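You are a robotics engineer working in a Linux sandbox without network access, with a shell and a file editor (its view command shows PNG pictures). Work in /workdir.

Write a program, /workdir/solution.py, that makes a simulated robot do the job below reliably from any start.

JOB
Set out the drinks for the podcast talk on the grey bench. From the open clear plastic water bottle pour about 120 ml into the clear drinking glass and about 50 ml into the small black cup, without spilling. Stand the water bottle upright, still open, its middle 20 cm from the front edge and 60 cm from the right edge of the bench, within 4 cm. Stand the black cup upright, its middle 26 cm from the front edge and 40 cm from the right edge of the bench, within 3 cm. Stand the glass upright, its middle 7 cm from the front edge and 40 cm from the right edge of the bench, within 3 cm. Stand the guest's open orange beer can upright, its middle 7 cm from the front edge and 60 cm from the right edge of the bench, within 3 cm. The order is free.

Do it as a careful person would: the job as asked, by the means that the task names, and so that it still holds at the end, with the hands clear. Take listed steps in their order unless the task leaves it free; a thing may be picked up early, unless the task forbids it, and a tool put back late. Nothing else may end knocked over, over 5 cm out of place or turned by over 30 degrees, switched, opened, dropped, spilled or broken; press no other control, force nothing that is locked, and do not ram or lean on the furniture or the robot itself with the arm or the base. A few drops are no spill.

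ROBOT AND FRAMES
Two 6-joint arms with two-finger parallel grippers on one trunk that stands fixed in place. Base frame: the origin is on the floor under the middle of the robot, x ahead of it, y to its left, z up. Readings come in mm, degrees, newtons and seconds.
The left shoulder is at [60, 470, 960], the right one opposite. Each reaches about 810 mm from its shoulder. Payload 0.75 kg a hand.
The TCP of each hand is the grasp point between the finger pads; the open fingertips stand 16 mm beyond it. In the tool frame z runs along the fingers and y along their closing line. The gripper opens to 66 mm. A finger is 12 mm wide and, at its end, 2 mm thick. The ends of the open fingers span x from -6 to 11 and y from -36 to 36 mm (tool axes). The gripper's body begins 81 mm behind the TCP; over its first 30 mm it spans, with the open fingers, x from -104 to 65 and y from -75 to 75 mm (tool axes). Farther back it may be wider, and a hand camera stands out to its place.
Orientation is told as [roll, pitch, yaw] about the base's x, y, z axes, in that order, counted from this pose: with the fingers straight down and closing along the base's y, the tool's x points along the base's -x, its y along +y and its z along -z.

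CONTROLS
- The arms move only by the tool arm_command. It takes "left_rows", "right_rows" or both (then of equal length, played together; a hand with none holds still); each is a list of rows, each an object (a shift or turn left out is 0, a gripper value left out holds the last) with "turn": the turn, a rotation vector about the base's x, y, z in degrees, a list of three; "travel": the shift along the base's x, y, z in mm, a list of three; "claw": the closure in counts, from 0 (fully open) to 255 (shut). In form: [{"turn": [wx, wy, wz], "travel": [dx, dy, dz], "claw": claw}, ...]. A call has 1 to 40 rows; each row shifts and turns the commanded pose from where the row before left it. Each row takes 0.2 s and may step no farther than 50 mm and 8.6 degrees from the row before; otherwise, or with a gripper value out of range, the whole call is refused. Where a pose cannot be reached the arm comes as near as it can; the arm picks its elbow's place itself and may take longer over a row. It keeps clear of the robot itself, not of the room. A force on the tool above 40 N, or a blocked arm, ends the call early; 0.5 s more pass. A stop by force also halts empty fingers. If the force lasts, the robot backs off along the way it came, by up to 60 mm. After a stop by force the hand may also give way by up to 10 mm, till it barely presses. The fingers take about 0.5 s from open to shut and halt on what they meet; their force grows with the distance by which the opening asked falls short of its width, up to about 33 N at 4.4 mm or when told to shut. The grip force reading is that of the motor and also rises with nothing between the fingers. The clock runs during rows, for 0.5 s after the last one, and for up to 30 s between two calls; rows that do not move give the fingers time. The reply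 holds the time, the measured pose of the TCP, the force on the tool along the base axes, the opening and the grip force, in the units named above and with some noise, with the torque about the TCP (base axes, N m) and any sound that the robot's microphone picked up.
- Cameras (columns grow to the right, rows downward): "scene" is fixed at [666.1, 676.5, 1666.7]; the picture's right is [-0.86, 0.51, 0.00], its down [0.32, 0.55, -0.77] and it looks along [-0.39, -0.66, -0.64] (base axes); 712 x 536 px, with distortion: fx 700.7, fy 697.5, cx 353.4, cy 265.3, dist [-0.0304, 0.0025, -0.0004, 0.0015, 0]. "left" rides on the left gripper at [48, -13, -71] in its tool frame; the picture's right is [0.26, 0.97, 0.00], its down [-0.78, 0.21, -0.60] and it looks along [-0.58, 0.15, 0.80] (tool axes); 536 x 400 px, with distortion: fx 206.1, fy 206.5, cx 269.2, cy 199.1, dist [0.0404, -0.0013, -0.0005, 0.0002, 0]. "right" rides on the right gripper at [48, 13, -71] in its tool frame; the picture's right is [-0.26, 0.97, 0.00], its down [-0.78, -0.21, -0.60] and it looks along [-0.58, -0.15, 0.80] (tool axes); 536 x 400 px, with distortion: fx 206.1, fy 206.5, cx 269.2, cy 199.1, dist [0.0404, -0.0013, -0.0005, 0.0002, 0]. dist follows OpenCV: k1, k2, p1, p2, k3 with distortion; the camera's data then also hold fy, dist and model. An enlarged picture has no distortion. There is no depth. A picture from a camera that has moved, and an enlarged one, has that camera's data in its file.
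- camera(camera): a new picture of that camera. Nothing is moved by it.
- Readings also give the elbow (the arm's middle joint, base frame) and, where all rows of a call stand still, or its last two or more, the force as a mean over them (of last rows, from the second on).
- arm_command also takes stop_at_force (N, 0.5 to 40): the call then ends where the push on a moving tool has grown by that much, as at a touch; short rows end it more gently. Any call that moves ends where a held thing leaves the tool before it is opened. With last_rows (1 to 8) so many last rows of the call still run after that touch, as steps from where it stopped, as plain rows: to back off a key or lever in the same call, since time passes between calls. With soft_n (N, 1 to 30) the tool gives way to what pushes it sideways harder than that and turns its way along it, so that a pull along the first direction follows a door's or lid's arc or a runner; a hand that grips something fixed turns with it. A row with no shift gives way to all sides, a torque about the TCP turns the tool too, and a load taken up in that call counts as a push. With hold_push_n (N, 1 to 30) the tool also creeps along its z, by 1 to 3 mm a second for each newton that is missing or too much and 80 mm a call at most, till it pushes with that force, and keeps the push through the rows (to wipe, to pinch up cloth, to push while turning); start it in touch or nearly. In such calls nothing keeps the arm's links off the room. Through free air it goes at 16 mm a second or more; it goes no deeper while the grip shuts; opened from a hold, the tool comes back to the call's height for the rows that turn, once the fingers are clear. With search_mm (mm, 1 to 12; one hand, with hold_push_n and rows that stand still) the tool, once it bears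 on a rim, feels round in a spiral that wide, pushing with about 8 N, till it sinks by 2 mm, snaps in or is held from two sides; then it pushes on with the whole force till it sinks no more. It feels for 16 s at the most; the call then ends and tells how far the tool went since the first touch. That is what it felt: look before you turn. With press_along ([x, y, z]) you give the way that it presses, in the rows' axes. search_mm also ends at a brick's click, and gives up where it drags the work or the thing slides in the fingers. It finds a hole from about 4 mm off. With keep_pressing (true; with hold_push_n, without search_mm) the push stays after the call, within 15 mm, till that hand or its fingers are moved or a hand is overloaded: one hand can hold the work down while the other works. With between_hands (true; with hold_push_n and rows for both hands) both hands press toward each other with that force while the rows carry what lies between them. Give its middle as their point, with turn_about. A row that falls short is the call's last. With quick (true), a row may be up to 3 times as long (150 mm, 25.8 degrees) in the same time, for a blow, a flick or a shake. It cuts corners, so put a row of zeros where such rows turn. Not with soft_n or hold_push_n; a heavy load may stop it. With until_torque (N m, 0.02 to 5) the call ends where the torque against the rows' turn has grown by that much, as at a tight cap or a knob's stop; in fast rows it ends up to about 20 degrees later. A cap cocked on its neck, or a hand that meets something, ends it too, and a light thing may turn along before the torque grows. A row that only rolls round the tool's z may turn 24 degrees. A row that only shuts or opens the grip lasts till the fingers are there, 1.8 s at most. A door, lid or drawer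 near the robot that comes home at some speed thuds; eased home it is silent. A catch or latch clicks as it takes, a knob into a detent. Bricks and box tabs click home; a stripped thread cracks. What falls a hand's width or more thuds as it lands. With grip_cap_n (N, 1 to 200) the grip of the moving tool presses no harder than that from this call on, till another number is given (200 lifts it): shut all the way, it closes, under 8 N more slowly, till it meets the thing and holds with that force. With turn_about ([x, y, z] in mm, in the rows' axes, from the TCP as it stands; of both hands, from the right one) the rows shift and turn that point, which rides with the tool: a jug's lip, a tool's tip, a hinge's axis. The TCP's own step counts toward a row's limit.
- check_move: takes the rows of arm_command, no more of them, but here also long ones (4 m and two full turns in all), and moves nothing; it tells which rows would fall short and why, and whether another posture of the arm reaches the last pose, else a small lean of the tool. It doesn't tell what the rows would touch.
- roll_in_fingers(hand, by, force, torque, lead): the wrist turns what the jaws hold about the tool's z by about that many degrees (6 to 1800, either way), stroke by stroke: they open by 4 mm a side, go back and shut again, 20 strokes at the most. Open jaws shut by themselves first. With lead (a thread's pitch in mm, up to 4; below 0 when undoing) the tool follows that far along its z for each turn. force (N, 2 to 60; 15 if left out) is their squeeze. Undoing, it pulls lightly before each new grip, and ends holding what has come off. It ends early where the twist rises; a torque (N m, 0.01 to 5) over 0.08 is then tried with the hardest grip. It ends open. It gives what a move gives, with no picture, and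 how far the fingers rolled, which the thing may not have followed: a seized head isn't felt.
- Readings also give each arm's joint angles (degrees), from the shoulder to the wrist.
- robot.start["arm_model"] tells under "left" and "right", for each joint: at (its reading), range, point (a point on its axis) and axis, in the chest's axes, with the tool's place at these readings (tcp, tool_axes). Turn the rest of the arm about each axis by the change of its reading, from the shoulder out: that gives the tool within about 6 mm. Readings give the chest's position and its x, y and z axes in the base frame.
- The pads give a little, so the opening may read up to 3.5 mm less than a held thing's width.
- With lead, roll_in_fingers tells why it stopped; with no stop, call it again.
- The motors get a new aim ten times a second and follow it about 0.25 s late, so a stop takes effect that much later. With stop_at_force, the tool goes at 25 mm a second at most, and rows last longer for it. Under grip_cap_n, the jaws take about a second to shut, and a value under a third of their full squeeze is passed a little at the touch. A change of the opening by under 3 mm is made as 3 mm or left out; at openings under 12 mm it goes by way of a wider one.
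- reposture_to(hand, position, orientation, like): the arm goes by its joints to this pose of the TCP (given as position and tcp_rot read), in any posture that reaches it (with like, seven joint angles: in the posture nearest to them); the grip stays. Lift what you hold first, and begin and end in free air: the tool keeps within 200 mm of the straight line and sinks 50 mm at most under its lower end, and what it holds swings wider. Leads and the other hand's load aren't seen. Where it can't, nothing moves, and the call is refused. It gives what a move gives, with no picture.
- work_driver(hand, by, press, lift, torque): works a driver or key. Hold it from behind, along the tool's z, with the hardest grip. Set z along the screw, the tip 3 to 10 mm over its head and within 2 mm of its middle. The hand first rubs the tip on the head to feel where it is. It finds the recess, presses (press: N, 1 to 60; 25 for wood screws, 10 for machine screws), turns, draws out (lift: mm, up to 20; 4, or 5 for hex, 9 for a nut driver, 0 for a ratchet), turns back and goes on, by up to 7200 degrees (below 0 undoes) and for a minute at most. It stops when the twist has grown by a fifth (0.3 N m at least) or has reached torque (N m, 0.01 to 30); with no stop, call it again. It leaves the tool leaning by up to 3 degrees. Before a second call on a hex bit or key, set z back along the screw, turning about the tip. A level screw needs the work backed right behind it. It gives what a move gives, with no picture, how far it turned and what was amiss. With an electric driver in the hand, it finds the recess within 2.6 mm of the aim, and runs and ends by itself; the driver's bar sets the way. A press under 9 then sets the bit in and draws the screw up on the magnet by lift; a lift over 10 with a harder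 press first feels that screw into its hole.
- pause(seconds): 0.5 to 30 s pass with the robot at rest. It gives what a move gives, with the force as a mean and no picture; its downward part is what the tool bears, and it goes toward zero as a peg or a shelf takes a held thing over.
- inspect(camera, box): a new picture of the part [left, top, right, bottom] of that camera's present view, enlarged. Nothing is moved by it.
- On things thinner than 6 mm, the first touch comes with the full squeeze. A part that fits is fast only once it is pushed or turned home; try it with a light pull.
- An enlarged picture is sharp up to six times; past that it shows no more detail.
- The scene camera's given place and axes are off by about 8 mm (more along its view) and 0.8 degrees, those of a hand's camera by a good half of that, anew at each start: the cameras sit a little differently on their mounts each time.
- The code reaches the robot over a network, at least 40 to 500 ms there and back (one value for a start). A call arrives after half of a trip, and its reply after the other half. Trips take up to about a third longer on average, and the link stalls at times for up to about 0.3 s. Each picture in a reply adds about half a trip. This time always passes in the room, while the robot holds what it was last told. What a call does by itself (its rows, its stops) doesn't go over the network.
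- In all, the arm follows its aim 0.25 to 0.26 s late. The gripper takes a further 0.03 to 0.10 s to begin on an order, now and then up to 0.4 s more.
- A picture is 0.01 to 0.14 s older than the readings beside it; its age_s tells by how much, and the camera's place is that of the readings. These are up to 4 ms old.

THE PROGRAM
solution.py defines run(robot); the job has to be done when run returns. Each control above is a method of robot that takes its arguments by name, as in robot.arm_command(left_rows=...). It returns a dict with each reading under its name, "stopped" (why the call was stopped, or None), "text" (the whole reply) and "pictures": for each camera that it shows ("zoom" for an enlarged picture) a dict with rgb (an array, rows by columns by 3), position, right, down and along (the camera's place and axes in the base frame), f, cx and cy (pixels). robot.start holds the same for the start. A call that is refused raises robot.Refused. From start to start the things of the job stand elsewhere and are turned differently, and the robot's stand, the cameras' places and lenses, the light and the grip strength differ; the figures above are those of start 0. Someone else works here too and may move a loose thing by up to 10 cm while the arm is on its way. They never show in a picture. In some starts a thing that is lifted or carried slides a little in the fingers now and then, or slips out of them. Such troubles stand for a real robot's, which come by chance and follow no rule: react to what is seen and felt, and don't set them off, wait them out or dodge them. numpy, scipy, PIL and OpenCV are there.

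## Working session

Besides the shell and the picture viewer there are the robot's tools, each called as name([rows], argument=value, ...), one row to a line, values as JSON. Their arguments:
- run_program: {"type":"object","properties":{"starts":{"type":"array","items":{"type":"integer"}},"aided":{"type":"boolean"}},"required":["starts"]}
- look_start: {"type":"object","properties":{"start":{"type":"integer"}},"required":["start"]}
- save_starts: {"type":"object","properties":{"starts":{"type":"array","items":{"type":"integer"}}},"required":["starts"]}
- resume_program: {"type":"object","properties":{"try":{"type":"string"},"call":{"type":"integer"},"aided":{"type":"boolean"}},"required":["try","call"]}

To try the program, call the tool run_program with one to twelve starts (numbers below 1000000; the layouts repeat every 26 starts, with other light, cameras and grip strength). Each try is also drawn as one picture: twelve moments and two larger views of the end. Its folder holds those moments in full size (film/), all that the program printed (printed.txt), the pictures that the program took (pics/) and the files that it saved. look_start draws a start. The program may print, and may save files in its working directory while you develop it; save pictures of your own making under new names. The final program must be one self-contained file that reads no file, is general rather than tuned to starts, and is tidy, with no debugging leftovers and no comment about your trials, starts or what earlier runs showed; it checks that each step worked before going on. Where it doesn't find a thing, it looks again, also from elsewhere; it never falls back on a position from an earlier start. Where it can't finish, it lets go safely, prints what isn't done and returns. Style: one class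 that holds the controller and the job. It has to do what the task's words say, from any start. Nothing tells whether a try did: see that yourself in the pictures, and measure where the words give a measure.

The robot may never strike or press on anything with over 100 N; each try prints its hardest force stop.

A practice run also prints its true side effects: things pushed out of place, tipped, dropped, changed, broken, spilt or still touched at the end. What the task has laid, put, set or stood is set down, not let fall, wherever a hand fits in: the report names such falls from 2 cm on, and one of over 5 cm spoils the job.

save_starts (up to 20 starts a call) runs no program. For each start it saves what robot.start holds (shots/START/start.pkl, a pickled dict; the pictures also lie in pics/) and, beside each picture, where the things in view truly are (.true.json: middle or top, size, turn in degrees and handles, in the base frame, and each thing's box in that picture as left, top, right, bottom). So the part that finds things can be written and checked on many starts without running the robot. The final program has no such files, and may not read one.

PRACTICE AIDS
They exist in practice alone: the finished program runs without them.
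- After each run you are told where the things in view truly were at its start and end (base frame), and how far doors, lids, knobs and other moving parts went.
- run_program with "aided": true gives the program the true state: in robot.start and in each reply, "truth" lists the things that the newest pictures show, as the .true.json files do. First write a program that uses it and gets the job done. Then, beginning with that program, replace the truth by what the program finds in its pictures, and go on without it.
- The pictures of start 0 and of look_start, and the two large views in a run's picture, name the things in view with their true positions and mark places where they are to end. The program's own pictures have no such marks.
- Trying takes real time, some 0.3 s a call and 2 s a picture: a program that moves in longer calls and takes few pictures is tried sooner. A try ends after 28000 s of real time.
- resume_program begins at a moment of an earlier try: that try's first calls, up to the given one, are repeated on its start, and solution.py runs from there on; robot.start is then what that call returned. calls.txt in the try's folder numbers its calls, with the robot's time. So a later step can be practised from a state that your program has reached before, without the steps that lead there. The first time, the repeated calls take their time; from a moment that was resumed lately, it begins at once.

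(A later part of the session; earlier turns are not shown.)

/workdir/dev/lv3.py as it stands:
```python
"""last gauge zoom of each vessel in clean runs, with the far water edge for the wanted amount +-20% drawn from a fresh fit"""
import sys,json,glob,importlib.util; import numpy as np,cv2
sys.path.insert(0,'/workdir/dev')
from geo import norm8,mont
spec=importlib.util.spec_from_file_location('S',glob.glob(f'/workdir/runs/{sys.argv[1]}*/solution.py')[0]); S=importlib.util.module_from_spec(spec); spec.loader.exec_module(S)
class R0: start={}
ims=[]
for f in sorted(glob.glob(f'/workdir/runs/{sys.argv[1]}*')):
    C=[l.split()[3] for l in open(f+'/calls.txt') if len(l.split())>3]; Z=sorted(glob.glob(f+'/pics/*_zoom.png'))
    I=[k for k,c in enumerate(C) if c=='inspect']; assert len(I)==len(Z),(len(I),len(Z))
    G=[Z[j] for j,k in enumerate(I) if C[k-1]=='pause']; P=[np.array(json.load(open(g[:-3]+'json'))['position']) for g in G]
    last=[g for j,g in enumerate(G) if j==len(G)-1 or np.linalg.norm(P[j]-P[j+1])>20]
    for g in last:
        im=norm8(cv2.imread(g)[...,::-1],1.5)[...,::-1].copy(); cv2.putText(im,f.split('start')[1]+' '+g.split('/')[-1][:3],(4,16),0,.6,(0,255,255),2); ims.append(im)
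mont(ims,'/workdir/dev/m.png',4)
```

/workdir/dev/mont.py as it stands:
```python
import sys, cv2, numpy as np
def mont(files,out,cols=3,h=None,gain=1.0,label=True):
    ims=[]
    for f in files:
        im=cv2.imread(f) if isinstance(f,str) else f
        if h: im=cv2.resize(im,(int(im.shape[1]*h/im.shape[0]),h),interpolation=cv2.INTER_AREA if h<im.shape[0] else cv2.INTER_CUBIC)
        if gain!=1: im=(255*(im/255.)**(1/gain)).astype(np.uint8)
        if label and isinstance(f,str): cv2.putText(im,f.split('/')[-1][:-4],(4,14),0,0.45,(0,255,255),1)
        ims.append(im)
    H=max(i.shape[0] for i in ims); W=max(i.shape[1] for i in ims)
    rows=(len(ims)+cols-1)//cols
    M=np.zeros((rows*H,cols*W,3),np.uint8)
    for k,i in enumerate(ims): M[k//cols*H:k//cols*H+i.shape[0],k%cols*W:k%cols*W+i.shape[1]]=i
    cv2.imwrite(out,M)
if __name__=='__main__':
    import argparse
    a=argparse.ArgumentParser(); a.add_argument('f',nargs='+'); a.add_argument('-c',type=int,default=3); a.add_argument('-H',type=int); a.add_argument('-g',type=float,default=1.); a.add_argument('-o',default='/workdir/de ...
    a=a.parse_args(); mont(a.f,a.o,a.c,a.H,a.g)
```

```bash
cd /workdir && cat runs/066_start6259/printed.txt; time python3 dev/sips.py 066_start6259; grep -n "def gauge" -A48 solution.py; grep -n "def water_edge" -A32 solution.py; grep -n "def content" -A14 solution.py
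```

```text
Done: 120 ml in the glass, 53 ml in the cup.
== 6259 Done: 120 ml in the glass, 53 ml in the cup.
  glass: | 65.2: 0 | 74.9: 0 | 78.5: 0 0 | 81.6: 0 0 | 81.9: 0 0 | 83.6: 27 26 | 84.1: 30 30 | 84.8: 45 44 | 84.8: 50 50 | 3.2: 55 55
  cup: | 85.7: 14 14 | 86.8: 28 28 | 87.9: 34 33 | 88.7: 42 42 | 88.1: 46 47 | 5.4: 53 53
1177:    def gauge(self, name, background, sip):
1178-        """What a vessel holds after a sip, read once its water has come to rest; None if the vessel is gone."""
1179-        had, readings = self.poured[name], []
1180-        for _ in range(5):
1181-            self.state = self.robot.pause(seconds=1.5)
1182-            view, place = self.watch("left", name, 25)
1183-            if place is None:
1184-                return None
1185-            heights, steps = self.water_edge(view, name, place)
1186-            contents = np.array([content(name, height) for height in heights])
1187-            steps = (steps - background) * (contents > had - 15) * (contents < had + 90)
1188-            if steps.max() > WATER[name]["step"]:
1189-                readings.append(contents[steps.argmax()])
1190-            elif had < 10 and not readings:
1191-                return had
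1192-            if len(readings) > 1 and abs(readings[-1] - readings[-2]) < 3:
1193-                return np.mean(readings[-2:])
1194-        return np.median(readings) if readings else had + sip
1195-
1196-    def dose(self, name, stance):
1197-        """Pours sip by sip, tipping the bottle back after each, until a vessel has its drink.
1198-
1199-        brink is what the bottle retains at the tilt where it begins to drip. Since the water
1200-        is slow to run out, a sip needs more tilt than its volume alone would ask for. The last,
1201-        small sips are tipped back at once, so that a tilt that is a little off hardly tells.
1202-        """
1203-        tilts = np.arange(55.0, 103.0)
1204-        retention = np.array([retained(tilt) for tilt in tilts])
1205-        for tilt in (0, np.interp(-90 - self.brink, -retention, tilts)):
1206-            if not self.tip_to(name, stance, tilt):
1207-                return
1208-            view, place = self.watch("left", name, 25)
1209-            if place is None:
1210-                return
1211-            across = unit(np.cross(UP, place - view["place"]))
1212-            self.at[name] = self.at[name] + across * (across @ (place - self.at[name]))
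1213-        background = self.water_edge(view, name, place)[1].clip(0, None) * (self.poured[name] == 0)
1214-        self.brink += 35
1215-        label = None
1216-        while name in self.unserved():
1217-            label = self.fit_hold(label)
1218-            if not self.sits_well():
1219-                return
1220-            if self.brink < retention[-1] + 5:
1221-                raise RuntimeError("the bottle is empty")
1222-            sip = np.clip(0.6 * (DRINKS[name] - self.poured[name]), 4, WATER[name]["sip"])
1223-            if not self.tip_to(name, stance, np.interp(1.7 * sip - self.brink, -retention, tilts)):
1224-                return
1225-            if sip > 15:
1147:    def water_edge(self, view, name, place):
1148-        """Heights in a vessel, and how strongly the far edge of a water surface shows at each."""
1149-        bore = BORES[name]
1150-        heights = np.arange(bore[0][0], bore[0][1], 0.25)
1151-        outward = np.array([heading(bearing(place - view["place"]) + angle) for angle in range(-50, 51)])
1152-        wall = place + np.interp(heights, *bore)[:, None, None] * outward + heights[:, None, None] * UP
1153-        tint = np.log(view["image"].astype(np.float32) + 4) @ np.float32(WATER[name]["tint"])
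1154-        unrolled = cv2.blur(self.sample(tint, project(view, wall)), (9, 1))
1155-        kernel = np.r_[np.ones(6), 0, -np.ones(6)][:, None] / 6
1156-        steps = cv2.filter2D(unrolled, -1, kernel, borderType=cv2.BORDER_REPLICATE)
1157-        if name == "cup":
1158-            at_rim = wall - place + (view["place"] - wall) * (
1159-                (place[2] + bore[0][1] - wall[..., 2:]) / (view["place"][2] - wall[..., 2:]))
1160-            steps[(np.hypot(at_rim[..., 0], at_rim[..., 1]) > bore[1][1] - 3.5) & (at_rim @ outward[50] < 0)] = np.nan
1161-        steps[(np.isfinite(steps).sum(1) < 30) | (heights > bore[0][1] - 3)] = 0
1162-        return heights, np.nanpercentile(steps, 35, axis=1)
1163-
1164-    def tilt(self, stance):
1165-        """How far the held bottle is tipped towards the vessel."""
1166-        axis = self.pose("right")[1] @ self.hold["axes"][2]
1167-        return np.degrees(np.arctan2(axis @ heading(sum(stance)), axis[2]))
1168-
1169-    def tip_to(self, name, stance, tilt):
1170-        """Tips the bottle, easing off towards the end. False if that can't be done, or it was stopped or lost."""
1171-        way = tilt - self.tilt(stance)
1172-        short = np.r_[0, np.cumsum(np.minimum(0.3 + 0.12 * np.arange(60), 3))]
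1173-        tilts = tilt - np.sign(way) * short[short <= abs(way)][::-1]
1174-        postures = [self.carrying(self.hold, *self.tipped(name, stance, angle))[0] for angle in tilts]
1175-        return all(q is not None for q in postures) and self.follow("right", postures) and self.holds()
1176-
1177-    def gauge(self, name, background, sip):
1178-        """What a vessel holds after a sip, read once its water has come to rest; None if the vessel is gone."""
1179-        had, readings = self.poured[name], []
173:def content(name, level):
174-    """What an upright vessel holds up to a level."""
175-    heights = np.linspace(BORES[name][0][0], level, 50)
176-    return np.pi * np.mean(np.interp(heights, *BORES[name]) ** 2) * (level - heights[0]) / 1000
177-
178-
179-def retained(tilt):
180-    """What the bottle can hold at a tilt."""
181-    heights = np.arange(BORES["bottle"][0][0], BORES["bottle"][0][-1] + 0.1, 0.5)
182-    radii = np.interp(heights, *BORES["bottle"])
183-    cosine, sine = np.cos(np.radians(tilt)), np.sin(np.radians(tilt))
184-    weir = (heights * cosine - radii * sine)[heights > 135].max()
185-    dry = np.clip((heights * cosine - weir) / (radii * sine + 1e-9), -1, 1)
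186-    return np.sum(radii ** 2 * (np.arccos(dry) - dry * np.sqrt(1 - dry ** 2))) * 0.5 / 1000
187-
real	0m9.602s
user	0m9.620s
sys	0m0.364s
```

```bash
cd /workdir && python3 dev/lv3.py 066 && python3 -c "
import cv2; print(cv2.imread('/workdir/dev/m.png').shape)"; cat dev/geo.py | head -60
```

```text
(792, 2144, 3)
import sys,glob,pickle; sys.path.insert(0,'/workdir/dev')
from core import *
from mont import mont
def load(r):
    V=pickle.load(open(glob.glob(f'/workdir/runs/{r}*/views.pkl')[0],'rb'))
    for v in V: v.setdefault('opening',v['width'].get(v['camera']))
    return V
def rect(v,c,x0,x1,z0,z1,s=4):
    """view resampled on the upright plane through the axis at c that faces the camera"""
    k=unit((c-v['place'])*[1,1,0]); e=np.cross(k,UP)
    X,Z=np.meshgrid(np.arange(x0,x1,1/s),np.arange(z1,z0,-1/s)); P=c+X[...,None]*e+Z[...,None]*UP
    uv=project(v,P).astype(np.float32); return cv2.remap(v['image'],uv[...,0],uv[...,1],cv2.INTER_CUBIC)
def norm8(im,g=1.4): im=im.astype(np.float32); return (255*np.clip(im/np.percentile(im,99.5),0,1)**(1/g)).astype(np.uint8)
def circ(c,r,z,n=90):
    a=np.linspace(0,2*np.pi,n); return c+np.c_[r*np.cos(a),r*np.sin(a),np.full(n,z)]
def dots(im,v,P,col=(255,0,0),s=1):
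    for u in project(v,P)*s+(s-1)/2: cv2.circle(im,tuple(np.round(np.clip(u,-9999,9999)*8).astype(int)),6,col,-1,cv2.LINE_AA,3)
```

View /workdir/dev/m.png

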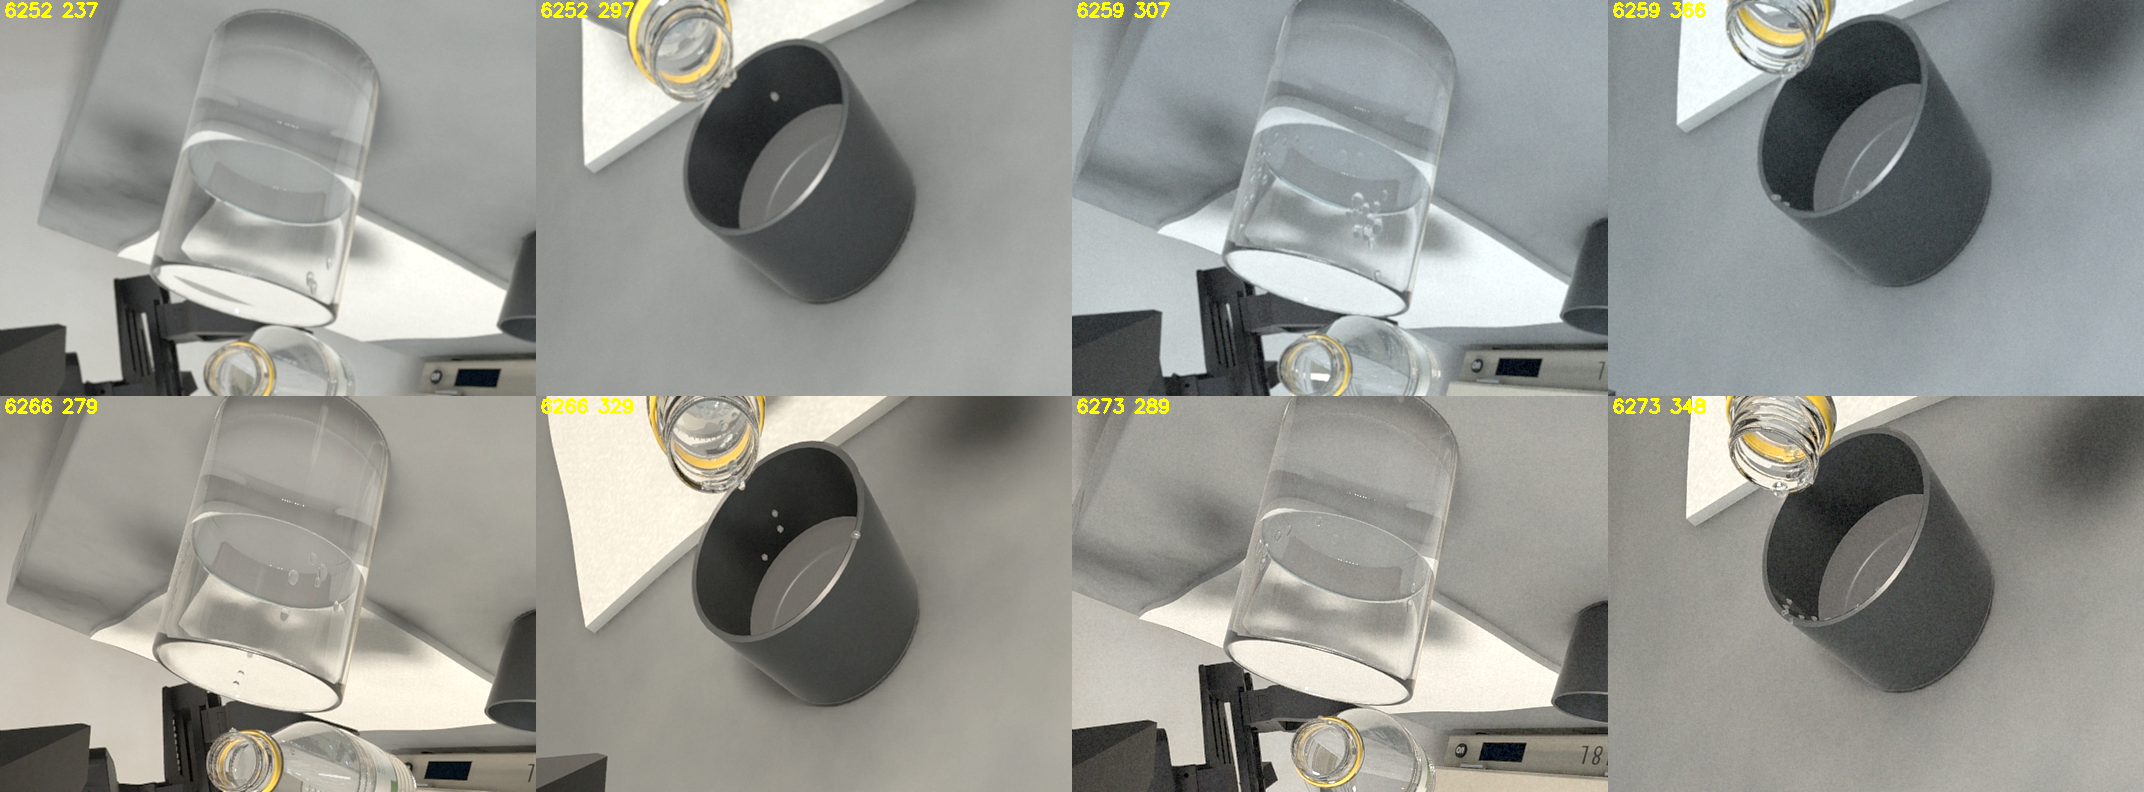

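```bash
cd /workdir && python3 -m py_compile solution.py && grep -nE "^(import|from|class|def run)" solution.py; echo "--- file access / leftovers:"; grep -nEi "open\(|pickle|imwrite|imread|np\.load|np\.save|truth|debug|TODO|trial|run0|start [0-9]" solution.py; echo "--- prints:"; grep -n "print(" solution.py; echo "--- last twelve:"; for d in runs/064* runs/065* runs/066*; do echo "$d $(md5sum < $d/solution.py | cut -c1-8) $(tail -1 $d/printed.txt)"; done
```

```text
6:import heapq
7:import itertools
9:import cv2
10:import numpy as np
11:from scipy.spatial.transform import Rotation
202:class DrinksJob:
1331:def run(robot):
--- file access / leftovers:
--- prints:
665:    def imprint(self, view, places, frames, slack):
683:                score += self.imprint(view, places, frames, slack) @ self.imprint(*label, slack)[0]
1306:            print(f"While letting go: {trouble}.")
1321:                print(f"Interrupted: {trouble}.")
1326:            print(f"Not done: {'; '.join(self.undone())}.")
1328:            print(f"Done: {self.poured['glass']:.0f} ml in the glass, {self.poured['cup']:.0f} ml in the cup.")
--- last twelve:
runs/064_start6196 950a5bee Done: 120 ml in the glass, 48 ml in the cup.
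runs/064_start6203 950a5bee Done: 122 ml in the glass, 51 ml in the cup.
runs/064_start6210 950a5bee Done: 123 ml in the glass, 49 ml in the cup.
runs/064_start6217 950a5bee Done: 120 ml in the glass, 48 ml in the cup.
runs/065_start6224 950a5bee Done: 119 ml in the glass, 48 ml in the cup.
runs/065_start6231 950a5bee Done: 119 ml in the glass, 48 ml in the cup.
runs/065_start6238 950a5bee Done: 119 ml in the glass, 48 ml in the cup.
runs/065_start6245 950a5bee Done: 119 ml in the glass, 50 ml in the cup.
runs/066_start6252 950a5bee Done: 120 ml in the glass, 51 ml in the cup.
runs/066_start6259 950a5bee Done: 120 ml in the glass, 53 ml in the cup.
runs/066_start6266 950a5bee Done: 121 ml in the glass, 48 ml in the cup.
runs/066_start6273 950a5bee Done: 120 ml in the glass, 52 ml in the cup.
```

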